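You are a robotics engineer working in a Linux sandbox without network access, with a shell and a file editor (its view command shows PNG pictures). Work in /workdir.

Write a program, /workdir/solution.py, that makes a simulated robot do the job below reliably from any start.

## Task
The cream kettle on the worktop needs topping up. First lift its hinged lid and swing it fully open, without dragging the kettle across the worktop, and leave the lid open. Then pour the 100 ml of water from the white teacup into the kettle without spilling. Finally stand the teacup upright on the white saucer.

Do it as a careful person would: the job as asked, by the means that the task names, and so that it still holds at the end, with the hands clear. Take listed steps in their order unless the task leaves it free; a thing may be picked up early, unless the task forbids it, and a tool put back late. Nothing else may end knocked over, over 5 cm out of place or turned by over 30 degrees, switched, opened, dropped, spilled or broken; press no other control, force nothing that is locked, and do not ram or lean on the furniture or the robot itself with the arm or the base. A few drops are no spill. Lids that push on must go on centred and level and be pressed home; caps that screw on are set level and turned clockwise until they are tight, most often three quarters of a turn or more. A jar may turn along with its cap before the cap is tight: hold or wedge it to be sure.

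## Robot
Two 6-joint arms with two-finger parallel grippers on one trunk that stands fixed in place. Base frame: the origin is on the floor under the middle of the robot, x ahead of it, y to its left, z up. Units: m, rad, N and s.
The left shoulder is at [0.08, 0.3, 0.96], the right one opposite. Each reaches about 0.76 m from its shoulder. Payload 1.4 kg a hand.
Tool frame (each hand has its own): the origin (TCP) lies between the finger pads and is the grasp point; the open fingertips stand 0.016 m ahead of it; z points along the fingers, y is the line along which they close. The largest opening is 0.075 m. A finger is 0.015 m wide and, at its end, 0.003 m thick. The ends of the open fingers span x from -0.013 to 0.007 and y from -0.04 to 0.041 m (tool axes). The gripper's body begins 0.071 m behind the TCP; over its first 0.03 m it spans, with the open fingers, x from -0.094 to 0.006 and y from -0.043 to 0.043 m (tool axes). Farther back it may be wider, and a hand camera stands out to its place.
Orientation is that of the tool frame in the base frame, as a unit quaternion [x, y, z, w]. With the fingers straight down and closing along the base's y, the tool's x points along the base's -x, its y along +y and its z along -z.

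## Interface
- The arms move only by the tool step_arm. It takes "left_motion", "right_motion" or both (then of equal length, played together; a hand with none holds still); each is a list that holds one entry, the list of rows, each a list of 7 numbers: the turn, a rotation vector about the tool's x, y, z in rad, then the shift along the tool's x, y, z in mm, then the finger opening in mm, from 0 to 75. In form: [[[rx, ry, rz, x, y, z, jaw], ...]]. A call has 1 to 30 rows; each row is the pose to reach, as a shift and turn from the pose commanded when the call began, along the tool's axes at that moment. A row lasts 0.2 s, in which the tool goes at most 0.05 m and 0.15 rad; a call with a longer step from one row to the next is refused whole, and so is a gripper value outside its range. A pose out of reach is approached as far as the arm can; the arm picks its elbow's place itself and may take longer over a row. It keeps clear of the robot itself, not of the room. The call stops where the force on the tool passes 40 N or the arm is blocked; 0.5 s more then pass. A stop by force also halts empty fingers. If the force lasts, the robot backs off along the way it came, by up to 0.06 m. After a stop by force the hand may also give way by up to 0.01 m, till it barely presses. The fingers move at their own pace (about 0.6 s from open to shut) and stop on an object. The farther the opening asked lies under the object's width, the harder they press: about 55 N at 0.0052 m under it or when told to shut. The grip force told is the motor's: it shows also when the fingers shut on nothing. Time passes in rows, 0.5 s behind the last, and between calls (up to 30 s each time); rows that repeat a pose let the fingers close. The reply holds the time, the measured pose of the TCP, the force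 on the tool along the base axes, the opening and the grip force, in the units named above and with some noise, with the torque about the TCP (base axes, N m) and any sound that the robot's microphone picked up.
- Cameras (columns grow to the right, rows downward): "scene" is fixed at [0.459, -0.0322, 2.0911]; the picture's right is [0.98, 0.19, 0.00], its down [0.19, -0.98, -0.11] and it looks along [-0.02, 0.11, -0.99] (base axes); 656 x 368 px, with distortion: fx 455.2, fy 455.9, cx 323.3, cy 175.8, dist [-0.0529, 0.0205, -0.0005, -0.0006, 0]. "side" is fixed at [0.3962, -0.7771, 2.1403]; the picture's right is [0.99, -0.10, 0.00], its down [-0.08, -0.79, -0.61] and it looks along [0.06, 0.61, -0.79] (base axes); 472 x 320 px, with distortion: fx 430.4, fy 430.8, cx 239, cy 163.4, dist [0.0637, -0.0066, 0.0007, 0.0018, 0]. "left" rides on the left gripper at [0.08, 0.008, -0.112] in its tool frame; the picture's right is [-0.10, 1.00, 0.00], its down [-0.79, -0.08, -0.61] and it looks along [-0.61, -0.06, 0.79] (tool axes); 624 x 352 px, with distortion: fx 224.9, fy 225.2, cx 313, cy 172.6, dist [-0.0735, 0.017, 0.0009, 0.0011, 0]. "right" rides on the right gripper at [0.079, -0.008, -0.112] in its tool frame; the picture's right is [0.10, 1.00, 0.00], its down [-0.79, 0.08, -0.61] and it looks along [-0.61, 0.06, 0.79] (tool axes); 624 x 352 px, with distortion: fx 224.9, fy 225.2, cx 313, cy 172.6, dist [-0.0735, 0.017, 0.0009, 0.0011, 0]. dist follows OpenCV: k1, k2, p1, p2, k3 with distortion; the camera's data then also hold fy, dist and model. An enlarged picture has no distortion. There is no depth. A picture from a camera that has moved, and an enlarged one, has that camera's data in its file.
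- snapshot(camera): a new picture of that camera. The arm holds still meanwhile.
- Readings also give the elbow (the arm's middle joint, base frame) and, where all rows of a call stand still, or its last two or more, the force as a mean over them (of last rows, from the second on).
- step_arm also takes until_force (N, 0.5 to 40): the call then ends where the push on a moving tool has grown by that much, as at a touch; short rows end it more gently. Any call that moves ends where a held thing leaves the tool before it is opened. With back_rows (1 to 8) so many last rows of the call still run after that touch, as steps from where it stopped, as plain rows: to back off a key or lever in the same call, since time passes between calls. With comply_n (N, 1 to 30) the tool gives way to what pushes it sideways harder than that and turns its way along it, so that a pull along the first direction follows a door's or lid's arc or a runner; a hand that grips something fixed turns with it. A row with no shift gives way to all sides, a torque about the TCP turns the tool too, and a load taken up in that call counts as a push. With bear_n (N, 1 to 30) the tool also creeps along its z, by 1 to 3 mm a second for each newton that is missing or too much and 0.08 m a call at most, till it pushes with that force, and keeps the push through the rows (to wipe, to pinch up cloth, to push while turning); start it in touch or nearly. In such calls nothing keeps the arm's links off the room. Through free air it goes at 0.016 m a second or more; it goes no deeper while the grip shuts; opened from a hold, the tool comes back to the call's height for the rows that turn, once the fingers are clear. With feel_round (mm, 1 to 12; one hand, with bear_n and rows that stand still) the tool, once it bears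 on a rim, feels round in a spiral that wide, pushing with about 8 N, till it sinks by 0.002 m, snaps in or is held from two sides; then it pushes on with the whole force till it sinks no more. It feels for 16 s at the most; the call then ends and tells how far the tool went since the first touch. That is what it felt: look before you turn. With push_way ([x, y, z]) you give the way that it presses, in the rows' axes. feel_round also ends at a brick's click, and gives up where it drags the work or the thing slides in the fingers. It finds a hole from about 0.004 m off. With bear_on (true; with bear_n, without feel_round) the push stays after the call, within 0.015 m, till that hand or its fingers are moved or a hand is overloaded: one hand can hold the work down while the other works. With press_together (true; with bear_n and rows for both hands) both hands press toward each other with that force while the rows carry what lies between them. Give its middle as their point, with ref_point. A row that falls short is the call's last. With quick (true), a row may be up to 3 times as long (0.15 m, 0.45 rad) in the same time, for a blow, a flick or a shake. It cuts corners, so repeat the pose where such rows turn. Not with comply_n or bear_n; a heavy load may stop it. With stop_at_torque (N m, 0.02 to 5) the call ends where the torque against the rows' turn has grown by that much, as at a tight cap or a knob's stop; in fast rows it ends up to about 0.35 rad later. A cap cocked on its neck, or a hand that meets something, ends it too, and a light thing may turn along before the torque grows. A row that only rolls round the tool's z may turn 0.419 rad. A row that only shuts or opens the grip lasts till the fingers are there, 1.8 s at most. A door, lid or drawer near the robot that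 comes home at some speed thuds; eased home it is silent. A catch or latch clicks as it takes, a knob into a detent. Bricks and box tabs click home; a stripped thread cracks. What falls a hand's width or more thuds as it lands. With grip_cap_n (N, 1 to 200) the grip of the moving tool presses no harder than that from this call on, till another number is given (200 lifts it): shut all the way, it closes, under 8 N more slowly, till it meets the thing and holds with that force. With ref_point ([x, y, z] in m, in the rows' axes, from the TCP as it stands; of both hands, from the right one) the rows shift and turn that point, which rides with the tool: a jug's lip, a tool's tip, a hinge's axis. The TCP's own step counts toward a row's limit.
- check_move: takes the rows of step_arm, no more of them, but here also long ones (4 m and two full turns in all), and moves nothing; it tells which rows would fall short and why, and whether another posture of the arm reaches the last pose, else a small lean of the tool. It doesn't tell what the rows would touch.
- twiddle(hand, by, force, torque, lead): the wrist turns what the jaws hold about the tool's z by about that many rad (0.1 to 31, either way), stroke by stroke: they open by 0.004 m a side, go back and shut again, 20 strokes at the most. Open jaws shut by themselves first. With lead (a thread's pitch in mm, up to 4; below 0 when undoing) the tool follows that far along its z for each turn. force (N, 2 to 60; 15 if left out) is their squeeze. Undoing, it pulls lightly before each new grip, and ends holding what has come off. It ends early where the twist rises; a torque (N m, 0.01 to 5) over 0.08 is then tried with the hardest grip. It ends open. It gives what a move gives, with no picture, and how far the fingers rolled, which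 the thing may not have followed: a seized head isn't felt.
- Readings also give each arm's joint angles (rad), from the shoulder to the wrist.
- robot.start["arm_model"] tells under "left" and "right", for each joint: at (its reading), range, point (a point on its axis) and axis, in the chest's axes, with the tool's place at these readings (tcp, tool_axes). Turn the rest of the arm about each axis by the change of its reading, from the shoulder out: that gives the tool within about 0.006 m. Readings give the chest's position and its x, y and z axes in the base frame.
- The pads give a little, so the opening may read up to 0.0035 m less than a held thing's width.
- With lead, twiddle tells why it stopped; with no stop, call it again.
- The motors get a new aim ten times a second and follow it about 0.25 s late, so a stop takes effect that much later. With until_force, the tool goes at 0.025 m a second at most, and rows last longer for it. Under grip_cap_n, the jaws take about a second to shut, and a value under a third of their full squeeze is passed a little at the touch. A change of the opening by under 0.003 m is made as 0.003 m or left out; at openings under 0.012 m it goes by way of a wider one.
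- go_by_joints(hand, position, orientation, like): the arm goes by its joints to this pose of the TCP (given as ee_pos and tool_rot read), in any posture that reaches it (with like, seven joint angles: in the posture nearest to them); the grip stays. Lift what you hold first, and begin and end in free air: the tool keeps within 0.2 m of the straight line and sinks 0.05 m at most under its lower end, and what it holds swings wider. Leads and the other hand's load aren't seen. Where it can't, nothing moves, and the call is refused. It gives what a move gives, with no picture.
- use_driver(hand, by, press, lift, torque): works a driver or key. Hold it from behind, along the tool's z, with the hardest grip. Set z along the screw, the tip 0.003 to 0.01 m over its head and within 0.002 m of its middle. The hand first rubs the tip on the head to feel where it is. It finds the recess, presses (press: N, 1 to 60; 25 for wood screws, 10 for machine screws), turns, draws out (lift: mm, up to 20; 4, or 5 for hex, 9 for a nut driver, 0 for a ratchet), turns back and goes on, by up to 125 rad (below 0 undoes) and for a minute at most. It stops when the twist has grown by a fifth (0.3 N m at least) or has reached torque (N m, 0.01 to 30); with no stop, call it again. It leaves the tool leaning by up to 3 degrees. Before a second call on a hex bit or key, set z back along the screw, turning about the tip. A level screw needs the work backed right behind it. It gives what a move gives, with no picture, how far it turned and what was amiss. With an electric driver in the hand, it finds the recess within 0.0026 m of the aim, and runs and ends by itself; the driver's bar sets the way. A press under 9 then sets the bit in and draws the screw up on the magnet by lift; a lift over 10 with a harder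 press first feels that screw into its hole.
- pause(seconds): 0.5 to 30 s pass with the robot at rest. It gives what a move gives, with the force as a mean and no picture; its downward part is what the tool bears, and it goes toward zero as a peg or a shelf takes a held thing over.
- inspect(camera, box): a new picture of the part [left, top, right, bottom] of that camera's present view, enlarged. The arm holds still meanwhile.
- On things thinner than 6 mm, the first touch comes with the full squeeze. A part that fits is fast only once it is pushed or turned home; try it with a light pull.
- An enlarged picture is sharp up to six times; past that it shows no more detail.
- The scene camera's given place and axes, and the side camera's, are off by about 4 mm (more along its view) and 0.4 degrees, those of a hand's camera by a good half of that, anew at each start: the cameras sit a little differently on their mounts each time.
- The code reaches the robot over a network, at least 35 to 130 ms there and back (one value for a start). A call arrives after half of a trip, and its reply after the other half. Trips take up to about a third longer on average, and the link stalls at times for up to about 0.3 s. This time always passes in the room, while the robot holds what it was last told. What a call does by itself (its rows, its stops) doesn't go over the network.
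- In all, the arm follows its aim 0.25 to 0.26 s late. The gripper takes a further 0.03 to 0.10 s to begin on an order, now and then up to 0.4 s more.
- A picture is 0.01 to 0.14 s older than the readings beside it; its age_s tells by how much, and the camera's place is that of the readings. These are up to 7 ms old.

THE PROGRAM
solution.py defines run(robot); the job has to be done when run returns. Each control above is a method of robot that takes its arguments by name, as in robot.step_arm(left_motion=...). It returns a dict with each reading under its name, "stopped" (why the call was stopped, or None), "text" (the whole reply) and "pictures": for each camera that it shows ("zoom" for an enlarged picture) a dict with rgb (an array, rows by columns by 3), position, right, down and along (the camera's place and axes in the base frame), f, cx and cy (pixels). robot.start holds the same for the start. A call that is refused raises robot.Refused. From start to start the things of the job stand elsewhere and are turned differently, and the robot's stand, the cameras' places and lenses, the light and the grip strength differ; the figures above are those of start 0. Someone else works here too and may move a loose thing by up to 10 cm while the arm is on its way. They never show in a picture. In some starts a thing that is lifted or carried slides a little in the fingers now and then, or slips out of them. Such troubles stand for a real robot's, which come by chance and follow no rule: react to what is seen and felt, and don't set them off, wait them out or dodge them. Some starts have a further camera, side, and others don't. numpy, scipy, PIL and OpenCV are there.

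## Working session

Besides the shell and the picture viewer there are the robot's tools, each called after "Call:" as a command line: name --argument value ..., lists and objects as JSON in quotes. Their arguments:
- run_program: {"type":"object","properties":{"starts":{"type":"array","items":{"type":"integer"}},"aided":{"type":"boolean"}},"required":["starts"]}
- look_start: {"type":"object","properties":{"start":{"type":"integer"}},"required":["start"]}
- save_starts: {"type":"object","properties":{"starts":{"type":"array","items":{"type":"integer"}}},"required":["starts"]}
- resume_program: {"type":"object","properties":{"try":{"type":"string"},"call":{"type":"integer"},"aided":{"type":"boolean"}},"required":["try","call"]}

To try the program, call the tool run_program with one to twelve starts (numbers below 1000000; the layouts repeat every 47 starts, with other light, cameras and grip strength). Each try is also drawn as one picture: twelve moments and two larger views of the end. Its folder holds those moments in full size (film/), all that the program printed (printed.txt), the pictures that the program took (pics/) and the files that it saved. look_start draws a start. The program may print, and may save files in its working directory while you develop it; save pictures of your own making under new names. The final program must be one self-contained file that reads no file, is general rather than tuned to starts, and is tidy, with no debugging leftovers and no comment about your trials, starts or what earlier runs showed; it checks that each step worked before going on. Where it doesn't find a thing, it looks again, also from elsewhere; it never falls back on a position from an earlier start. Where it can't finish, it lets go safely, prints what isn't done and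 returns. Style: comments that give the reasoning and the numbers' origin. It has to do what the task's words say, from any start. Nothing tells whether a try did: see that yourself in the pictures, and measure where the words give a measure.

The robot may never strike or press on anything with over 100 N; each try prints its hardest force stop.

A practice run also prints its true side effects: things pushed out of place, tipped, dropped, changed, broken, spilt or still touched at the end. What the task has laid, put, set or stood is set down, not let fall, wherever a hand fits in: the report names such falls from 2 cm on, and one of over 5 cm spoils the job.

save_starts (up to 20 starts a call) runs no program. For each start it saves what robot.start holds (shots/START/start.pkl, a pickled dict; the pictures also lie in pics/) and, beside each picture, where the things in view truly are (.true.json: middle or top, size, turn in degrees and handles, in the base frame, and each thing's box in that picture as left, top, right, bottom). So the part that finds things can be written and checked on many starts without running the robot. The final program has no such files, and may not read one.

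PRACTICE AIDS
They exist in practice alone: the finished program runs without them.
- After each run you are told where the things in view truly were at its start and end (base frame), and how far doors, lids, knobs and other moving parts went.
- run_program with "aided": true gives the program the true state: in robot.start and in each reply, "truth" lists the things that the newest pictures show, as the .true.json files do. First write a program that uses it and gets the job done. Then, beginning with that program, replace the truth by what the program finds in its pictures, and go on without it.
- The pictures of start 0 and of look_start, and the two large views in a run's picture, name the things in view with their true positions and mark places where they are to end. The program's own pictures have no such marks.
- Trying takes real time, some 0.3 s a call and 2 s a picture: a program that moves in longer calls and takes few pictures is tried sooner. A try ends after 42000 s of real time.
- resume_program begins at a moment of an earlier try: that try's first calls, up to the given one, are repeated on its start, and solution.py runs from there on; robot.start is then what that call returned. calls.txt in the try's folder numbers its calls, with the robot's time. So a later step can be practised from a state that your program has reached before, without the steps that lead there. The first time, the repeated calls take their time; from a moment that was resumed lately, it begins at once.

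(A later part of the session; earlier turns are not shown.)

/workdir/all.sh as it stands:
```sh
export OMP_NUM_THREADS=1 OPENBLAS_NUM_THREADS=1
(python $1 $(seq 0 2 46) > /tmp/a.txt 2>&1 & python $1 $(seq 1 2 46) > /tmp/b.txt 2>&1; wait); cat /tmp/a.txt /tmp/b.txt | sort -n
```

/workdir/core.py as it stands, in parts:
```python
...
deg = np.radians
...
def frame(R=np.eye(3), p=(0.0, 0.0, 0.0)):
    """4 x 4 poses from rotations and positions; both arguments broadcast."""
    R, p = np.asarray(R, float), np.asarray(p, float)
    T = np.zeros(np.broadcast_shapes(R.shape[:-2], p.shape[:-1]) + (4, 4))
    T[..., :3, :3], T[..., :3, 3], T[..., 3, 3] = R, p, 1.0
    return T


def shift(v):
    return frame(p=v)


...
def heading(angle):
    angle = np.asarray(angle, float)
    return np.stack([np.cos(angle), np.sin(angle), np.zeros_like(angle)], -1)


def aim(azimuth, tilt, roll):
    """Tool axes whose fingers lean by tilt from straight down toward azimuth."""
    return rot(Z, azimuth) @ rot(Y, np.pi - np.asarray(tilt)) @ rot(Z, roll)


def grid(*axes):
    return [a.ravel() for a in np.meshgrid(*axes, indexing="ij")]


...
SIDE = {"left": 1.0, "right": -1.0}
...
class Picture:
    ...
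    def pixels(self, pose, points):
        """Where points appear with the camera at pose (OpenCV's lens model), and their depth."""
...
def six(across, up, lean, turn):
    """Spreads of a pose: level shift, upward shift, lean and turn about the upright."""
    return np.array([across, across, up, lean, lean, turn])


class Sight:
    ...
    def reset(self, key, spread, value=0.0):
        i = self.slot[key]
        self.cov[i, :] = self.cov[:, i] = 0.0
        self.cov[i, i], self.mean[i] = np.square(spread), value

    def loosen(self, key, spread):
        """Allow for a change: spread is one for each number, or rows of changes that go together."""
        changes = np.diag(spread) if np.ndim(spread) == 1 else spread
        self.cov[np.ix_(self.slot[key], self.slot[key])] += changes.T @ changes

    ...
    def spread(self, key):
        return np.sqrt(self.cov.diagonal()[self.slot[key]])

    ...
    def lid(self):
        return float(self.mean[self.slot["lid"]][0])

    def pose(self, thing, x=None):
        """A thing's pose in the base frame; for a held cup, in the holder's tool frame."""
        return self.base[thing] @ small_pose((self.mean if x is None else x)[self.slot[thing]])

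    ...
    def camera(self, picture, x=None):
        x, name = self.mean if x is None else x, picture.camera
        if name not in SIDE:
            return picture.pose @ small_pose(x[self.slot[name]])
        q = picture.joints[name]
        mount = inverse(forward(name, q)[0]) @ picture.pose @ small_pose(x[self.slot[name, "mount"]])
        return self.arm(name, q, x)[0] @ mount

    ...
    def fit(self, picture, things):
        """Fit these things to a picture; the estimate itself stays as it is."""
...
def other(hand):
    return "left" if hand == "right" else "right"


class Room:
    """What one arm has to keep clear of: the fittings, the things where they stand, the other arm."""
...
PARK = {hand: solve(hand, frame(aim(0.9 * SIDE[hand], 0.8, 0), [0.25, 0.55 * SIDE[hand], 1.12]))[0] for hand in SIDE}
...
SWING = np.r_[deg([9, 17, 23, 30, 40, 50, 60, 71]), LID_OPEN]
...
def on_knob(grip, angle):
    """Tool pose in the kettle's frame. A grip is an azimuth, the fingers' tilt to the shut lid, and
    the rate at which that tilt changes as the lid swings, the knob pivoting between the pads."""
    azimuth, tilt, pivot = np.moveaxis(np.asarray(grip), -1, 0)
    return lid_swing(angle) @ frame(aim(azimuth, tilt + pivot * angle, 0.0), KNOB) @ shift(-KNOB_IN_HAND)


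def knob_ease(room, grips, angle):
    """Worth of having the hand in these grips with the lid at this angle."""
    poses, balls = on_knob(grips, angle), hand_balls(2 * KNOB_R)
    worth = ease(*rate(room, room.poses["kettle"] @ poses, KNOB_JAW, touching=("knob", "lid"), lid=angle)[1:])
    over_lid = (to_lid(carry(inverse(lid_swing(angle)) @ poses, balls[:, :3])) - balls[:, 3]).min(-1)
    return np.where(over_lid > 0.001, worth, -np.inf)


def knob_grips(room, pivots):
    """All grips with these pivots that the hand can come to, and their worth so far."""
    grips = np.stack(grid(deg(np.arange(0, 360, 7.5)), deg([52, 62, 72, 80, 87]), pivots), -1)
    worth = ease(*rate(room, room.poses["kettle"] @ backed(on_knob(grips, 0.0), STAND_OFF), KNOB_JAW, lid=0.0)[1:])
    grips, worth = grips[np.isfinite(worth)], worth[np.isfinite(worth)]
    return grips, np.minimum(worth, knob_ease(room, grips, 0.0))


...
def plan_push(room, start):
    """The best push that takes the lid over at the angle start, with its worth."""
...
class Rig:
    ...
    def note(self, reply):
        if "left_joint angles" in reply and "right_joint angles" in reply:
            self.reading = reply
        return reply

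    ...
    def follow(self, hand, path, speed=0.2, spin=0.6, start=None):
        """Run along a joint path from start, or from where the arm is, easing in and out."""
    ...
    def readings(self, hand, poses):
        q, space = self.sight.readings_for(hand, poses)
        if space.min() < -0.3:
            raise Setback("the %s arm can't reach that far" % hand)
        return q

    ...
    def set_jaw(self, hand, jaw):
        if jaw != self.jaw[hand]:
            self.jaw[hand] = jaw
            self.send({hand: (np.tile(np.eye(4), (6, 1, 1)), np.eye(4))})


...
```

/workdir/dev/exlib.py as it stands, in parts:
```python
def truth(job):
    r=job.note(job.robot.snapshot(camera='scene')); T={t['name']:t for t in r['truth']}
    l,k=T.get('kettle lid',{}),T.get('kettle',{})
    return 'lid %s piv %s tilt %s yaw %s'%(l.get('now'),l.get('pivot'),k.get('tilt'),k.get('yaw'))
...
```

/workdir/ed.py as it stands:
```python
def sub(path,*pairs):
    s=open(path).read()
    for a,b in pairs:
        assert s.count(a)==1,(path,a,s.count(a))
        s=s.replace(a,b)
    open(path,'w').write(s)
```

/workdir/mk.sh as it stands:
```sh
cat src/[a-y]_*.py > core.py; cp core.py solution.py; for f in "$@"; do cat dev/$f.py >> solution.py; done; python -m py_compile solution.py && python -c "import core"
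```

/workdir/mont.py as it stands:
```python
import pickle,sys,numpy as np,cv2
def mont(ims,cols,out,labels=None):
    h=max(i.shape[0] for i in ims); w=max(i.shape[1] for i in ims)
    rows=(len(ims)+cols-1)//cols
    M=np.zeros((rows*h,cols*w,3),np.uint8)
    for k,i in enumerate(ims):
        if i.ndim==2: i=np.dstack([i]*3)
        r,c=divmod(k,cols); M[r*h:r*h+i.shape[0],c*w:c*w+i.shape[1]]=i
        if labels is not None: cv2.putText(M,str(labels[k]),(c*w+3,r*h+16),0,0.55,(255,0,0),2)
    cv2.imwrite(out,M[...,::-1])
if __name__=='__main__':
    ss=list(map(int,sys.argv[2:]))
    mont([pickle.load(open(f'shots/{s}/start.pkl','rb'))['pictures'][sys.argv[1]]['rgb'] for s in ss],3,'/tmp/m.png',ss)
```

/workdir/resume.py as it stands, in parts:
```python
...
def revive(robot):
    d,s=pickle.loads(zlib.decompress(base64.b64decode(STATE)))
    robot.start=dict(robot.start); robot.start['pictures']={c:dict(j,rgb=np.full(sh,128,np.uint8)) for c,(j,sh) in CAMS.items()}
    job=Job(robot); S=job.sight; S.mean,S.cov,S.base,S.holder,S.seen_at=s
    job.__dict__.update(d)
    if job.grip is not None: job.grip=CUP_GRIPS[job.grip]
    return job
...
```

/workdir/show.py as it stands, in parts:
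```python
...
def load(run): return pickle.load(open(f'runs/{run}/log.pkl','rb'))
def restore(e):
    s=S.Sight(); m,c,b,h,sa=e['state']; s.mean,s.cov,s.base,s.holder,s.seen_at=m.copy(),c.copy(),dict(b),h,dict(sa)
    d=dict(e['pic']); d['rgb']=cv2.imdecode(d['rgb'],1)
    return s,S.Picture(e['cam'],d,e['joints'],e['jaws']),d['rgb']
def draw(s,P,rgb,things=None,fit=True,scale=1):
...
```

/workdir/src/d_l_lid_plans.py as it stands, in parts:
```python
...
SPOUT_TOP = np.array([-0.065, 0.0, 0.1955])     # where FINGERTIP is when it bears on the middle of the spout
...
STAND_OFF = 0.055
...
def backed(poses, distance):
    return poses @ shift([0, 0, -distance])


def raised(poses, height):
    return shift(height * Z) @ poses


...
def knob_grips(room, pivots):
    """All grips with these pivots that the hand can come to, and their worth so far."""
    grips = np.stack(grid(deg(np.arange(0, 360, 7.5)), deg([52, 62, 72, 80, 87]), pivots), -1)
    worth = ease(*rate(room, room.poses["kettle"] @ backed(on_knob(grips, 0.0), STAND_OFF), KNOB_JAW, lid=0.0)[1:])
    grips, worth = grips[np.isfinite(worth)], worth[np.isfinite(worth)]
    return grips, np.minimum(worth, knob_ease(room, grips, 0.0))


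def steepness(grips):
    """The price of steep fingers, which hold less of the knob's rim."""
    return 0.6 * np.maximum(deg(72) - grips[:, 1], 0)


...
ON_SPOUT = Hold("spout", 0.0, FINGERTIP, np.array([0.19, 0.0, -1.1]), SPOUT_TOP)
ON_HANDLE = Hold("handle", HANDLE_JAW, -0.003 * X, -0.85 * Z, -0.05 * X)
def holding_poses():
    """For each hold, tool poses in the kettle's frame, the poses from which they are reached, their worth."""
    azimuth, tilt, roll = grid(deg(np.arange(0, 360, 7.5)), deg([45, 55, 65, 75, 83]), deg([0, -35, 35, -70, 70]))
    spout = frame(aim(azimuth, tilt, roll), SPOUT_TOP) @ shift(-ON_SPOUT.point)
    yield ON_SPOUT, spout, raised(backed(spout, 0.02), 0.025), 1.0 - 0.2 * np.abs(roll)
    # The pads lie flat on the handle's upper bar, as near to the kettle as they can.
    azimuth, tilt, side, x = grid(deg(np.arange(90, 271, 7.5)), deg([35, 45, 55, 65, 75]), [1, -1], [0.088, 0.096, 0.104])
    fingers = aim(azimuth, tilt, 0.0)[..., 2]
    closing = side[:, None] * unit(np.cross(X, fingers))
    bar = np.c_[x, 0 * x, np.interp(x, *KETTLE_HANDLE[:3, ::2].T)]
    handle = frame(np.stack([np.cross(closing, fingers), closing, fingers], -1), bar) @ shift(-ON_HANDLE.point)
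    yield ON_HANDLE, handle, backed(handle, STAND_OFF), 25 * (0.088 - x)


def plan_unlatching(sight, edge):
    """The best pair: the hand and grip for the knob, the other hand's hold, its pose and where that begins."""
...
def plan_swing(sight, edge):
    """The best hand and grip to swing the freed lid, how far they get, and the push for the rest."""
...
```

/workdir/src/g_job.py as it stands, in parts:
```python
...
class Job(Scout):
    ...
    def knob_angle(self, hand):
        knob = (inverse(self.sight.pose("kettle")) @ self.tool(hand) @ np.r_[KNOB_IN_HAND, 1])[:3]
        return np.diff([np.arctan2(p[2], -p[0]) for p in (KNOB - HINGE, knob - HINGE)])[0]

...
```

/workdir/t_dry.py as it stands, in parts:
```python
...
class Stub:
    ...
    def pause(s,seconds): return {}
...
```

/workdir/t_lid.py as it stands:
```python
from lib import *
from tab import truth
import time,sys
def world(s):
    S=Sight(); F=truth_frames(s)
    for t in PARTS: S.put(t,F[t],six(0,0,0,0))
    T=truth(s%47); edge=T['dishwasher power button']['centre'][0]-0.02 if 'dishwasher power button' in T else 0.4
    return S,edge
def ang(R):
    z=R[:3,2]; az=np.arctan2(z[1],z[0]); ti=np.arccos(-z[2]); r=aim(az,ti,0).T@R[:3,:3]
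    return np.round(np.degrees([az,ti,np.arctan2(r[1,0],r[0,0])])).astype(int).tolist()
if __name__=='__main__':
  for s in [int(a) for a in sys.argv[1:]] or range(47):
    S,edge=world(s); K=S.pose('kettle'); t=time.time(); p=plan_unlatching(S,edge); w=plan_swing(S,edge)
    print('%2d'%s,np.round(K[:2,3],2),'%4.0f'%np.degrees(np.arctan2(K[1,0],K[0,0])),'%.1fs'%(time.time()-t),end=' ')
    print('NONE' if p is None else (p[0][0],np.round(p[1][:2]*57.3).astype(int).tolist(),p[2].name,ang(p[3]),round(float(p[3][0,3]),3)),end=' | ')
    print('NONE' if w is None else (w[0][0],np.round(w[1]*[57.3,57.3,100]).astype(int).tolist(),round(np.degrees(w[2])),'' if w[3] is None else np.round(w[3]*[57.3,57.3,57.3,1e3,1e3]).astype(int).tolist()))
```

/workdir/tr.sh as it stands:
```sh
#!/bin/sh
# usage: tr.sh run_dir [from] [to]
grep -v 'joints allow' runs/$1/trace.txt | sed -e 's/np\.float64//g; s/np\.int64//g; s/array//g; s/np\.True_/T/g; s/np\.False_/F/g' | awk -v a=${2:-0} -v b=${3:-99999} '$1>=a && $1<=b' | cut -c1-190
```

```bash
cd /workdir && python - <<'E'
from ed import sub
sub('src/d_l_lid_plans.py',
("""    azimuth, tilt, roll = grid(deg(np.arange(0, 360, 7.5)), deg([45, 55, 65, 75, 83]), deg([0, -35, 35, -70, 70]))
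    spout = frame(aim(azimuth, tilt, roll), SPOUT_TOP) @ shift(-ON_SPOUT.point)
    yield ON_SPOUT, spout, raised(backed(spout, 0.02), 0.025), 1.0 - 0.2 * np.abs(roll)
""","""    azimuth, tilt, roll = grid(deg(np.arange(0, 360, 7.5)), deg([45, 55, 65, 75, 83, 92, 102]), deg([0, -35, 35, -70, 70]))
    # Fingers that point upward reach farthest; they end short of the middle and lie on the spout's rim.
    upward = np.maximum(tilt - deg(83), 0)[:, None] / deg(19)
    spots = SPOUT_TOP + upward * (0.006 * Z - 0.008 * heading(azimuth))
    spout = frame(aim(azimuth, tilt, roll), spots) @ shift(-ON_SPOUT.point)
    yield ON_SPOUT, spout, raised(backed(spout, 0.02), 0.025), 1.0 - 0.2 * np.abs(roll) - 1.5 * upward[:, 0]
"""),
("deg([35, 45, 55, 65, 75]), [1, -1], [0.088, 0.096, 0.104])","deg([35, 45, 55, 65, 75, 85]), [1, -1], [0.088, 0.096, 0.104])"),
("    yield ON_HANDLE, handle, backed(handle, STAND_OFF), 25 * (0.088 - x)","    yield ON_HANDLE, handle, backed(handle, STAND_OFF), 25 * (0.088 - x) - 0.5 * (tilt > deg(80))"))
E
cat > t_far.py <<'E'
from t_lid import *
for s in [int(a) for a in sys.argv[1:]]:
  o='%2d'%s
  for dx in (0,0.012,0.024):
    S,edge=world(s); S.base['kettle']=shift([dx,0,dx/2])@S.base['kettle']; K=S.pose('kettle'); p=plan_unlatching(S,edge); w=plan_swing(S,edge)
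    o+=' | '+('NONE' if p is None else '%s%d/%d-%s%d'%(p[0][0],*np.round(p[1][:2]*57.3),p[2].name[0],ang(p[3])[1]))
    o+=' '+('NONE' if w is None else '%s%d/%d>%d'%(w[0][0],*np.round(w[1][:2]*57.3),round(np.degrees(w[2]))))
  print(o,np.round(K[:2,3],2),'%4.0f'%np.degrees(np.arctan2(K[1,0],K[0,0])),flush=True)
E
time sh all.sh t_far.py
```

```text
 0 | r98/87-s83 l98/87>82 | r105/87-s75 l98/87>82 | l75/80-h75 l98/80>82 [0.63 0.14]  -71
 1 | l278/80-s83 r8/87>30 | l278/87-s83 l315/87>30 | l278/87-s83 l300/87>30 [0.62 0.01]   11
 2 | l105/80-s65 l113/80>82 | l98/87-s75 l113/80>82 | l105/87-s75 r248/72>82 [ 0.49 -0.16]  169
 3 | l270/80-s83 l248/80>82 | l270/80-s83 l255/80>82 | l270/80-s83 l270/87>82 [0.66 0.04]   57
 4 | r105/87-s75 r113/87>82 | l83/87-h75 NONE | l75/87-h75 NONE [0.7  0.04]  -87
 5 | r128/87-s83 l83/87>82 | l90/87-h75 l90/87>82 | l98/87-h75 l98/87>82 [ 0.68 -0.02] -127
 6 | r225/87-h75 r225/87>82 | NONE NONE | NONE NONE [ 0.74 -0.04]  159
 7 | l98/80-h75 l105/80>82 | l105/80-h75 l113/80>82 | l98/87-h75 l120/80>82 [0.66 0.08] -155
 8 | r90/80-s83 r83/80>82 | r90/80-s83 r90/80>82 | r90/80-s83 r90/80>82 [ 0.67 -0.11]  -76
 9 | l270/80-s83 l270/87>82 | l270/80-s83 l255/87>82 | l278/80-s83 l255/87>82 [0.64 0.  ]   45
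10 | r270/80-h75 r263/80>82 | r270/80-h75 r248/80>82 | r270/80-h75 r278/80>82 [ 0.59 -0.08]  147
11 | r90/80-s75 r98/80>82 | r90/80-s83 r98/87>82 | r90/80-s75 r105/87>82 [0.57 0.03]  -29
12 | r240/87-h75 r233/87>82 | r233/87-h75 r218/87>82 | r225/87-h75 r203/87>82 [ 0.7  -0.04]  176
13 | l255/80-s83 l255/80>82 | l255/80-s83 l255/80>82 | l248/80-s83 l255/80>82 [0.58 0.14]  127
14 | r263/87-h75 l218/80>82 | l240/87-s102 l210/80>82 | l233/87-s102 l233/87>82 [0.69 0.08]  134
15 | l98/80-h75 l113/80>82 | l105/80-h75 l105/80>82 | l105/80-h75 l113/80>82 [0.6  0.01] -169
16 | l105/80-h75 l105/80>82 | l98/87-h75 l120/80>82 | l105/87-h75 l105/87>82 [ 0.63 -0.03] -159
17 | l270/80-s75 l255/80>82 | l270/80-s83 l255/80>82 | l270/80-s75 l255/87>82 [0.63 0.03]   45
18 | r248/87-h75 l203/80>82 | l158/80-h85 l203/80>82 | NONE l203/87>82 [0.68 0.07]  153
19 | r225/87-h85 r210/87>82 | NONE NONE | NONE NONE [ 0.76 -0.15]  160
20 | l255/80-s83 l248/80>82 | l255/87-s83 l263/87>82 | l255/87-s83 l255/87>82 [0.7  0.06]   98
21 | l240/87-s102 l233/87>82 | NONE NONE | NONE NONE [0.76 0.09]  113
22 | l240/80-s83 r248/80>82 | l248/87-s83 r240/80>82 | l240/87-s83 r248/80>82 [0.63 0.02]  129
23 | l263/87-s83 l263/87>82 | l255/87-s83 l255/87>82 | NONE NONE [ 0.71 -0.01]   80
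24 | l248/87-s83 r293/80>82 | l240/87-s83 r240/80>82 | l233/87-s83 r248/80>82 [ 0.62 -0.06]  117
25 | l98/80-h75 l113/80>82 | l90/87-h75 l113/80>82 | l98/87-h75 l120/80>82 [ 0.6  -0.06] -164
26 | l270/80-s83 l270/80>82 | l270/80-s83 l263/80>82 | l270/80-s83 l263/87>82 [0.57 0.03]   21
27 | l278/80-s83 l270/80>40 | l270/87-s83 l285/87>40 | l278/87-s83 l285/87>30 [ 0.65 -0.01]   29
28 | r75/87-s83 r8/87>30 | r75/87-s83 r45/87>30 | r75/87-s83 r23/87>30 [ 0.61 -0.01]   -3
29 | l285/87-s83 l323/87>30 | l293/87-s83 NONE | l300/87-s83 NONE [0.69 0.07]   15
30 | r128/87-s83 l113/80>82 | l90/80-h75 l113/80>82 | l90/80-h75 l105/80>82 [0.63 0.04] -131
31 | l113/87-h75 l128/80>82 | l120/87-h75 l143/80>82 | l128/87-h75 l150/80>82 [0.67 0.11] -180
32 | l120/87-h75 l143/80>82 | l128/87-h75 l158/80>82 | l135/87-h75 l143/87>82 [0.68 0.05] -180
33 | r90/80-s83 r98/87>82 | r90/80-s75 r98/87>82 | r90/80-s83 r98/80>82 [0.56 0.  ]  -21
34 | l285/87-s83 NONE | l293/87-s83 NONE | l300/87-s83 NONE [0.71 0.05]   27
35 | l105/87-h75 r240/80>82 | l113/87-h75 r240/80>82 | r248/87-h75 r233/80>82 [ 0.62 -0.08] -176
36 | r90/80-s83 r90/87>82 | r90/87-s83 r98/87>82 | r90/87-s75 r105/87>82 [0.67 0.04]  -59
37 | r218/87-h75 r203/87>82 | NONE r203/87>82 | NONE NONE [ 0.72 -0.1 ] -171
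38 | l98/80-h75 l105/80>82 | l105/80-h75 l105/80>82 | l98/87-h75 l120/80>82 [ 0.54 -0.12] -171
39 | l90/87-h75 l90/87>82 | l98/87-h75 l105/87>82 | l105/87-h75 l105/87>82 [0.73 0.07] -123
40 | l135/87-h75 l143/87>82 | NONE NONE | NONE NONE [0.73 0.02] -165
41 | r83/87-s83 l323/87>30 | r83/87-s83 l345/87>30 | r75/87-s75 l353/87>30 [0.59 0.05]   -2
42 | l270/80-s75 l263/87>82 | l270/80-s83 l255/87>82 | l270/87-s83 l263/87>82 [ 0.64 -0.03]   45
43 | l248/80-s83 r240/80>82 | l255/87-s83 r240/80>82 | l255/87-s83 r240/80>82 [0.61 0.01]  120
44 | l98/80-h75 l105/80>82 | l90/87-h75 l90/87>82 | l98/87-h75 l98/87>82 [ 0.68 -0.01] -134
45 | r105/87-s83 l105/87>82 | r113/87-s83 r120/87>82 | r120/87-s83 r128/87>82 [0.68 0.02] -100
46 | l270/80-s83 l255/87>82 | l270/87-s83 l255/87>82 | l270/87-s83 l263/87>82 [0.69 0.04]   53
real	0m53.737s
user	1m41.766s
sys	0m1.166s
```

```bash
cd /workdir && python - <<'E'
from ed import sub
sub('src/d_l_lid_plans.py',
("deg([52, 62, 72, 80, 87]), pivots)","deg([52, 62, 72, 80, 87, 93, 98]), pivots)"),
('''    """The price of steep fingers, which hold less of the knob's rim."""
    return 0.6 * np.maximum(deg(72) - grips[:, 1], 0)''','''    """The price of steep fingers, which hold less of the knob's rim, and of those that point upward,
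    which reach up to 28 mm farther but skim the lid."""
    return 0.6 * np.maximum(deg(72) - grips[:, 1], 0) + 1.2 * np.maximum(grips[:, 1] - deg(87), 0)'''),
("deg([35, 45, 55, 65, 75, 85]), [1, -1]","deg([35, 45, 55, 65, 75, 85, 97]), [1, -1]"),
("25 * (0.088 - x) - 0.5 * (tilt > deg(80))","25 * (0.088 - x) - 1.5 * np.maximum(tilt - deg(75), 0)"))
E
time sh all.sh t_far.py | grep -E "NONE|/9[0-9]|h9|s9|s10|>[0-7]"
```

```text
 0 | r98/87-s83 l98/87>82 | r98/93-s75 l98/87>82 | r105/93-s75 l98/80>82 [0.63 0.14]  -71
 1 | l278/80-s83 r8/87>30 | l278/87-s83 l315/87>30 | l278/87-s83 l300/87>30 [0.62 0.01]   11
 4 | r105/93-s83 r113/87>82 | r105/93-s83 r113/93>82 | l75/87-h75 NONE [0.7  0.04]  -87
 6 | r240/93-h75 r225/93>82 | r233/93-h75 r225/93>82 | NONE NONE [ 0.74 -0.04]  159
12 | r240/87-h75 r233/87>82 | r240/93-h75 r218/87>82 | r233/93-h75 r203/87>82 [ 0.7  -0.04]  176
14 | r263/93-h75 l218/80>82 | r263/93-h75 l210/80>82 | l233/87-s102 l233/87>82 [0.69 0.08]  134
18 | r248/87-h75 l203/80>82 | r248/93-h75 l203/80>82 | r240/93-h75 l203/87>82 [0.68 0.07]  153
19 | r233/93-h97 r210/87>82 | r225/93-h97 r210/93>82 | NONE NONE [ 0.76 -0.15]  160
21 | l240/93-s102 l233/87>82 | NONE l233/93>82 | NONE NONE [0.76 0.09]  113
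23 | l263/87-s83 l263/87>82 | l263/93-s83 l255/87>82 | l263/93-s83 l255/93>82 [ 0.71 -0.01]   80
27 | l278/80-s83 l270/80>40 | l270/87-s83 l285/87>40 | l278/87-s83 l285/87>30 [ 0.65 -0.01]   29
28 | r75/87-s83 r8/87>30 | r75/87-s83 r45/87>30 | r75/87-s83 r23/87>30 [ 0.61 -0.01]   -3
29 | l285/87-s83 l323/87>30 | l285/93-s83 NONE | l293/93-s83 NONE [0.69 0.07]   15
32 | l120/87-h75 l143/80>82 | l120/93-h75 l158/80>82 | l128/93-h75 l143/87>82 [0.68 0.05] -180
34 | l285/87-s83 NONE | l285/93-s83 NONE | l285/93-s83 NONE [0.71 0.05]   27
37 | r225/93-h75 r203/87>82 | NONE r203/87>82 | NONE r203/93>82 [ 0.72 -0.1 ] -171
39 | l90/87-h85 l90/87>82 | l98/87-h75 l105/87>82 | l98/93-h97 l105/93>82 [0.73 0.07] -123
40 | l120/93-h75 l135/93>82 | l128/93-h75 l135/93>82 | NONE NONE [0.73 0.02] -165
41 | r83/87-s83 l323/87>30 | r83/87-s83 l345/87>30 | r75/87-s75 l353/87>30 [0.59 0.05]   -2
42 | l270/80-s75 l263/87>82 | l270/80-s83 l255/87>82 | l270/87-s83 l255/93>82 [ 0.64 -0.03]   45
45 | r105/87-s83 l105/87>82 | r113/87-s83 r120/87>82 | r113/93-s83 r120/93>82 [0.68 0.02] -100
46 | l270/80-s83 l255/87>82 | l270/87-s83 l255/93>82 | l270/87-s83 l263/87>82 [0.69 0.04]   53
real	1m15.562s
user	2m18.955s
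sys	0m1.445s
```

```bash
cd /workdir && sh mk.sh trace spy && cat > t_tmp.py <<'E'
import show,core as S,numpy as np,glob
np.set_printoptions(precision=1,suppress=True,linewidth=170)
for r in sorted(glob.glob('runs/047*'))+['runs/046_start7','runs/046_start44']:
    L=show.load(r[5:]); s,P,_=show.restore(L[-1])
    print(r[9:],*[ '%s foot%s tool%s j%s'%(h[0],1000*s.mean[s.slot[h,'foot']],1000*s.mean[s.slot[h,'tool']],np.degrees(s.mean[s.slot[h,'joints']])) for h in S.SIDE])
E
python t_tmp.py
cat > t_tmp2.py <<'E'
from t_lid import *
import lib
for s,dx in ((34,0),(29,.012)):
    S,edge=world(s); S.base['kettle']=shift([dx,0,dx/2])@S.base['kettle']; K=S.pose('kettle')
    for hand in SIDE:
        room = Room(S, hand, edge, PARK[other(hand)])
        grips, worth = knob_grips(room, np.r_[np.arange(-1.2, 0.1, 0.15), 0.15, 0.35, 0.6])
        for angle in SWING:
            grips, worth = grips[np.isfinite(worth)], worth[np.isfinite(worth)]
            worth = np.minimum(worth, knob_ease(room, grips, angle))
            ok=np.isfinite(worth)
            print(s,hand,round(np.degrees(angle)),np.unique(np.round(np.degrees(grips[ok,0])).astype(int)).tolist())
            if not ok.any(): break
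        print(s,hand,'push alone',plan_push(room,deg(30)))
E
python t_tmp2.py
```

```text
start18 l foot[ 7.1  2.7 -5.2] tool[ 1.3 -1.2 -2.8] j[-0.3 -0.  -0.8  3.4 -0.1 -2.3] r foot[ 5.5  6.  -2.3] tool[ 1.1 -0.3  0.5] j[-0.2 -0.2 -0.3  2.   0.1 -0.8]
start2 l foot[-9.1  6.4 -0.2] tool[ 1.2 -1.7  1.8] j[ 0.2  0.3 -0.7 -1.6 -0.2  0.4] r foot[-10.8   8.1   0.9] tool[-1.1  1.5 -1.4] j[-1.   0.3 -0.3 -0.6 -1.8 -2.4]
start28 l foot[-4.3 -5.3  0.7] tool[-0.8 -1.6  0.2] j[-0.7  0.7 -0.4 -0.4 -1.6 -4.3] r foot[18.5  2.  -5.6] tool[-1.8  0.2 -2.3] j[-0.2  0.2  0.2  4.8 -0.3 -3.5]
start3 l foot[7.8 2.4 1.9] tool[ 0.9 -1.8 -1.5] j[-0.3  1.2 -0.5  3.1  0.7 -1.8] r foot[ 4.1  3.7 -1.4] tool[ 0.8 -2.3 -0.1] j[-0.2  0.6 -0.5  1.9  0.6 -0.1]
start4 l foot[-5.7 -7.2  0.6] tool[-2.8 -2.  -4.1] j[ 0.4  0.  -0.2 -2.3  1.6 -0.4] r foot[-10.    3.9   8.7] tool[-1.2  0.3  1.4] j[-0.4  0.9  0.3 -1.4  0.8  1.9]
start5 l foot[-3.  -4.9  1.3] tool[-2.4  1.6  0.3] j[ 0.3 -0.1 -0.2 -0.4  0.6 -0.1] r foot[ 3.6 -4.1 -2.5] tool[2.3 0.2 1.4] j[-1.1 -0.4  0.1  1.4 -2.5  5.2]
start6 l foot[-5.6  1.6 -1. ] tool[-1.5  0.5 -0.7] j[-0.1 -0.4 -1.2 -0.1  1.1  1.7] r foot[-5.8 -4.4  1.7] tool[ 1.1  0.2 -0.5] j[-0.3 -0.2 -0.2  0.2 -1.1  1. ]
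start8 l foot[ 7.1  2.6 -4.2] tool[ 0.6  0.5 -3.3] j[ 0.5  0.1 -0.1  1.6 -0.3 -2.1] r foot[-12.5  -1.6   8.5] tool[ 1.3 -0.2  0.8] j[-0.1  0.6  0.6 -2.4  0.6  2.8]
start7 l foot[-2.8 -3.5  0.9] tool[ 0.8  2.8 -4.2] j[ 0.3  0.6 -0.5  1.4  0.4  0.5] r foot[-12.7   4.2  -1.3] tool[ 3.1  1.  -2.4] j[-0.1  0.3 -0.8 -0.3  0.7 -4.7]
start44 l foot[-1.8 -3.   7.9] tool[ 2.   3.8 -3.6] j[ 0.3 -0.3  1.  -1.2 -0.3  0.4] r foot[ 5.5 -4.5 -6.1] tool[ 0.2 -0.6  0.2] j[ 0.5 -0.4 -0.8  2.5  0.4 -2.2]
34 left 9 [262, 270, 278, 285, 292, 300, 308, 315, 322, 330, 338, 345, 352]
34 left 17 [262, 270, 278, 285, 292, 300, 308, 315, 322, 330, 338, 345]
34 left 23 [270, 278, 285, 292, 300, 308, 315, 322, 330]
34 left 30 [278, 285, 292, 300, 308, 315, 322]
34 left 40 []
34 left push alone (np.float64(1.9480648111251617), array([-0.91629786,  1.60570291,  0.78539816,  0.08      ,  0.        ]))
34 right 9 [0, 7, 15, 22, 30, 338, 345, 352]
34 right 17 []
34 right push alone (-inf, None)
29 left 9 [0, 7, 15, 278, 285, 292, 300, 308, 315, 322, 330, 338, 345, 352]
29 left 17 [0, 278, 285, 292, 300, 308, 315, 322, 330, 338, 345, 352]
29 left 23 [285, 292, 300, 308, 315, 322, 330, 338, 345, 352]
29 left 30 [300, 308, 315, 322, 330]
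29 left 40 []
29 left push alone (np.float64(1.9451527942666125), array([-0.78539816,  1.60570291,  0.78539816,  0.08      ,  0.        ]))
29 right 9 [0, 7, 15, 22, 30, 38, 352]
29 right 17 []
29 right push alone (-inf, None)
```

```bash
cd /workdir && cat resume.py dev/exlib.py dev/ex.py; ./tr.sh 047_start2 72 102 | grep -v ' fit ' | cut -c1-150; sed -n 84,94p runs/047_start2/calls.txt | cut -c1-120
```

```text
"""resume.py RUN CALL : writes dev/state.py with the job's state after that call."""
import sys,pickle,os,base64,zlib,json,numpy as np
run,call=sys.argv[1],int(sys.argv[2])
if os.path.exists(f'runs/{run}/states.pkl'):
    S=pickle.load(open(f'runs/{run}/states.pkl','rb')); b=S[max(k for k in S if k<=call)]
else:
    L=pickle.load(open(f'runs/{run}/log.pkl','rb')); b=pickle.dumps((eval(sys.argv[4]),L[int(sys.argv[3])]['state']))
cams={}
for c in('scene','side'):
    f=f'runs/{run}/pics/000_{c}.json'
    if os.path.exists(f):
        import cv2
        cams[c]=(json.load(open(f)),cv2.imread(f[:-4]+'png').shape)
open('dev/state.py','w').write('''
import base64,zlib
STATE=%r
CAMS=%r
CALLS[0]=%d
def revive(robot):
    d,s=pickle.loads(zlib.decompress(base64.b64decode(STATE)))
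    robot.start=dict(robot.start); robot.start['pictures']={c:dict(j,rgb=np.full(sh,128,np.uint8)) for c,(j,sh) in CAMS.items()}
    job=Job(robot); S=job.sight; S.mean,S.cov,S.base,S.holder,S.seen_at=s
    job.__dict__.update(d)
    if job.grip is not None: job.grip=CUP_GRIPS[job.grip]
    return job
'''%(base64.b64encode(zlib.compress(b)).decode(),cams,call))

def truth(job):
    r=job.note(job.robot.snapshot(camera='scene')); T={t['name']:t for t in r['truth']}
    l,k=T.get('kettle lid',{}),T.get('kettle',{})
    return 'lid %s piv %s tilt %s yaw %s'%(l.get('now'),l.get('pivot'),k.get('tilt'),k.get('yaw'))
def status(job,tag,T0):
    K=job.sight.pose('kettle')[:3,:3]
    print(tag,*['%s d%s F%s'%(h[0],np.round(1000*K.T@(job.tool(h)-T0[h])[:3,3]).astype(int),np.round(K.T@job.reading[h+'_contact_force']).astype(int)) for h in SIDE],'w%.0f'%(1000*max(job.width(h) for h in SIDE)),truth(job))
def wrench_lead(job,hand,f,t=np.zeros(3),q=None,at=None):
    q = job.joints(hand) if q is None else q
    tool, nudged = forward(hand, q)[0], forward(hand, q + 1e-6 * np.eye(6))[0]
    slopes = np.c_[nudged[:, :3, 3] - tool[:3, 3], to_vector(nudged[:, :3, :3] @ tool[:3, :3].T)] / 1e-6
    if at is not None: t=t+np.cross(tool[:3,:3]@at,f)
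    return slopes @ np.r_[f, t] / JOINT_STIFFNESS
def pulses(job,hand,way,pre,forces,extra=4.0,at=FINGERTIP,twist=0.55,quick=False,htorque=0.0):
    o=other(hand); K=job.sight.pose('kettle')[:3,:3]; T0={h:job.tool(h) for h in SIDE}
    q0={h:job.joints(h) for h in SIDE}
    up=wrench_lead(job,hand,Z,at=KNOB_IN_HAND); tw=wrench_lead(job,hand,0*Z,twist*K[:,1]); dn=wrench_lead(job,o,K@way,htorque*K[:,1],at=at)
    print('leads',up,tw,dn,q0)
    now={hand:0*up,o:pre*dn}; tw0=tw
    for F in forces:
        D=max(F+extra,8)
        tw=tw0*(1+to_vector(job.tool(hand)[:3,:3]@T0[hand][:3,:3].T)@K[:,1]*10/twist*np.array([0,0,0,0,0,1]))
        keys=[(now[hand],now[o]),(3*up+tw,D*dn),(F*up+tw,D*dn),None,None,None,(3*up+tw,D*dn),(3*up+tw,6*dn)]
        rows={hand:[],o:[]}; last=keys[0]
        for i,k in enumerate(keys[1:]):
            k=k or last
            n=1
            for h,a,b in zip((hand,o),last,k):
                d,an=gap(forward(h,q0[h]+a)[0],forward(h,q0[h]+b)[0]); m=3 if quick and i==5 else 1; n=max(n,int(max(d/0.045,an/0.135)/m)+1)
            for h,a,b in zip((hand,o),last,k): rows[h]+=list(np.linspace(a,b,n+1)[1:])
            last=k
        try: job.send({h:(forward(h,q0[h]+np.array(rows[h]))[0],forward(h,q0[h]+now[h])[0]) for h in SIDE},**({'quick':True} if quick else {}))
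        except Setback as e: print(e); status(job,F,T0); return
        now={hand:last[0],o:last[1]}
        print('%.1f'%np.degrees(to_vector(job.tool(hand)[:3,:3]@T0[hand][:3,:3].T)@K[:,1]),end=' '); status(job,'%.1f'%F,T0)
        if job.tool(hand)[2,3]-T0[hand][2,3]>0.0055: break
    job.send({h:(forward(h,q0[h]+np.linspace(now[h],now[h]*(h==o),4))[0],forward(h,q0[h]+now[h])[0]) for h in SIDE}); status(job,'relax',T0)

def experiment(robot):
    global SPY; SPY=True
    job=revive(robot); job.work_catch('left',deg([97.5,80,0]),ON_HANDLE)
 72    = [ 0.465 -0.154  0.91 ] 168
 72   plan ('left', ([112.508,  80.006,  -0.   ]), '82', None)
 72   reach left kettle
 84    = [-0.2  0.4  1.3]
 86   knob w22 a4.5 [-12  -5 226] [136 429 213] roll 3 TRUE lid 2.9 piv [0.41, -0.145, 1.109] tilt 0 yaw 168.0
 86   swing left
 87    = 16.4
 88   knob w22 a16.4 [ -7  -5 241] [136 429 213] roll 15 TRUE lid 15.9 piv [0.41, -0.145, 1.109] tilt 0 yaw 168.0
 88   swing left
 91    = 85.5
 92   knob w22 a85.5 [ 73  -5 272] [136 429 213] roll 66 TRUE lid 82.0 piv [0.402, -0.143, 1.109] tilt 2 yaw 169.0
 92   clear_hands
 97   lid_is_open
 97    find kettle
 99     = [ 0.464 -0.152  0.91 ] 169
101    = False
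101   RAISED Setback("the lid didn't stay open")
101  clear_hands
101  open_lid
101   lid_is_open
101    find kettle
84 136.0 s step_arm
85 138.0 s step_arm
86 138.2 s snapshot
87 140.2 s step_arm
88 140.3 s snapshot
89 145.0 s step_arm
90 146.4 s step_arm
91 147.8 s step_arm
92 147.9 s snapshot
93 150.0 s step_arm
94 152.2 s step_arm
```

```bash
cd /workdir && python resume.py 047_start2 88 && cat > dev/ex.py <<'E'

def experiment(robot):
    job=revive(robot); h='left'; grip=deg([112.5,80,0]); K=job.sight.pose('kettle'); start=deg(21)
    def go(a):
        nonlocal start
        path=job.readings(h,K@np.array([on_knob(grip,x) for x in np.linspace(start,deg(a),16)])); job.follow(h,path[1:],0.03,0.35,start=path[0]); start=deg(a)
        print(a,'meas %.1f'%np.degrees(job.knob_angle(h)),truth(job))
    for a in (76,79,81,83,85): go(a)
    for a in (80,77,74,71,68,65,62,59):
        if a!=80: go(a)
        job.set_jaw(h,0.04); job.note(job.robot.pause(seconds=1.5)); t=truth(job); print('   open',t)
        if float(t.split()[1])<40: break
        job.set_jaw(h,0.0)
E
sh mk.sh trace state exlib ex
```

```text
(no output)
```

Call:
resume_program --try "047_start2" --call 88 --aided true

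```text
start 2: the program ran to its end; ended at 179 s after 31 calls; force stops 0; side effects: none; picture: runs/048_start2/film.png
truly, at the start (base frame, m): kettle lid middle [0.466, -0.158, 1.109], turned to -0.0 degrees (shut 0.0, open 82.0); teacup middle [0.549, 0.112, 0.941], turned -33.0 degrees; kettle middle [0.438, -0.152, 1.008], turned 169.0 degrees; saucer middle [0.48, -0.365, 0.92], turned -80.0 degrees; dishwasher power button middle [0.35, 0.17, 0.771], slid to -0.0 (shut 0.0, open 0.002); dishwasher program dial middle [0.341, 0.11, 0.777], turned to 0.0 degrees (shut 0.0, open 240.0); kettle switch middle [0.433, -0.053, 0.932], turned to -0.0 degrees (shut 0.0, open 14.0); dishwasher start button middle [0.35, -0.17, 0.771], slid to -0.0 (shut 0.0, open 0.002); top right waiters' station drawer middle [0.576, -0.472, 0.788], slid to 0.0 (shut 0.0, open 0.475)
truly, at the end (base frame, m): kettle lid middle [0.466, -0.157, 1.112], turned to 2.9 degrees (shut 0.0, open 82.0); teacup middle [0.549, 0.112, 0.941], turned -33.0 degrees; kettle middle [0.438, -0.15, 1.008], turned 168.0 degrees; saucer middle [0.48, -0.365, 0.92], turned -80.0 degrees; kettle switch middle [0.435, -0.051, 0.932], turned to 0.0 degrees (shut 0.0, open 14.0); coffee machine pod lever middle [0.635, -0.7, 1.145], turned to -0.0 degrees (shut 0.0, open 95.0); dishwasher start button middle [0.35, -0.17, 0.771], slid to -0.0 (shut 0.0, open 0.002)
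truly, parts that move: kettle lid turns from 0 (shut) to 82 (open) degrees: -0 at the start, -0 to 82 on the way, 2.9 at the end; dishwasher power button slides from 0 (shut) to 2 (open) mm: -0 at the start, -0 to -0 on the way, -0 at the end; dishwasher program dial turns from 0 (shut) to 240 (open) degrees: 0 at the start, 0 to 0 on the way, 0 at the end; kettle switch turns from 0 (shut) to 14 (open) degrees: -0 at the start, -0 to -0 on the way, 0 at the end; dishwasher start button slides from 0 (shut) to 2 (open) mm: -0 at the start, -0 to -0 on the way, -0 at the end; top right waiters' station drawer slides from 0 (shut) to 475 (open) mm: 0 at the start, 0 to 0 on the way, 0 at the end; washing-up liquid's pump slides from 0 (shut) to 15 (open) mm: -0 at the start, -0 to -0 on the way, -0 at the end; coffee machine pod lever turns from 0 (shut) to 95 (open) degrees: -0 at the start, -0 to -0 on the way, -0 at the end
76 meas 67.6 lid 71.0 piv [0.409, -0.145, 1.109] tilt 0 yaw 168.0
79 meas 71.0 lid 74.0 piv [0.409, -0.145, 1.109] tilt 0 yaw 168.0
81 meas 72.8 lid 76.0 piv [0.409, -0.144, 1.109] tilt 0 yaw 168.0
83 meas 74.4 lid 77.5 piv [0.409, -0.144, 1.109] tilt 0 yaw 168.0
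85 meas 75.7 lid 79.3 piv [0.409, -0.144, 1.109] tilt 0 yaw 168.0
   open lid 82.0 piv [0.409, -0.144, 1.109] tilt 0 yaw 168.0
77 meas 73.4 lid 76.1 piv [0.409, -0.144, 1.109] tilt 0 yaw 168.0
   open lid 76.1 piv [0.409, -0.144, 1.109] tilt 0 yaw 168.0
74 meas 69.3 lid 74.2 piv [0.409, -0.144, 1.109] tilt 0 yaw 168.0
   open lid 74.2 piv [0.409, -0.144, 1.109] tilt 0 yaw 168.0
71 meas 66.2 lid 71.7 piv [0.409, -0.144, 1.109] tilt 0 yaw 168.0
   open lid 2.9 piv [0.409, -0.144, 1.109] tilt 0 yaw 168.0
```

```bash
cd /workdir && sh mk.sh trace spy && cat > t_open.py <<'E'
import show,core as S,numpy as np,sys,cv2
from mont import mont
ims=[];tags=[]
for run in sys.argv[1:]:
    L=show.load(run); n=0; o=run
    for i,e in enumerate(L):
        T={t['name']:t for t in e['truth'] or []}
        if e['cam'] in S.SIDE or np.any(e['pic'].get('dist',0)) or T.get('kettle lid',{}).get('now',0)<70: continue
        s,P,rgb=show.restore(e)
        if np.linalg.norm(P.pixels(s.camera(P),s.pose('kettle')[None,:3,3]+[0,0,.1])[0]-P.size/2)>40: continue
        s.loosen('kettle',S.six(.002,0,0,.03)); s.reset('lid',S.deg(5),S.deg(77))
        f=s.fit(P,['kettle']); s.mean,s.cov=f.mean,f.cov
        o+=' | %s %.1f+-%.1f %.2f/%d'%(e['cam'],np.degrees(s.lid),np.degrees(s.spread('lid')[0]),*f.support['lid'])
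        ims.append(cv2.resize(show.draw(s,P,rgb,['kettle'],fit=False),None,fx=.8,fy=.8,interpolation=cv2.INTER_AREA)); tags.append(run[9:])
        n+=1
        if n==2: break
    print(o)
mont(ims,4,'/tmp/m.png',tags)
E
python t_open.py 047_start2 047_start18 047_start28 047_start3 047_start4 047_start5 047_start8 046_start7
```

```text
047_start2 | scene 83.7+-0.7 0.48/167 | side 84.7+-0.4 0.49/196
047_start18 | scene 82.3+-0.6 0.66/176 | side 81.5+-0.7 0.69/180
047_start28 | scene 85.9+-0.4 0.91/225 | side 84.9+-0.4 0.54/200
047_start3 | scene 83.5+-0.3 0.37/225 | side 84.1+-0.5 0.69/156
047_start4 | scene 84.0+-0.3 0.59/263 | side 82.2+-0.8 0.72/199
047_start5 | scene 82.7+-0.9 0.93/180 | side 81.7+-0.7 1.00/212
047_start8 | scene 84.9+-0.3 0.73/245 | side 83.8+-0.3 0.44/154
046_start7 | scene 83.4+-0.8 0.50/177 | side 84.4+-0.3 0.56/121
```

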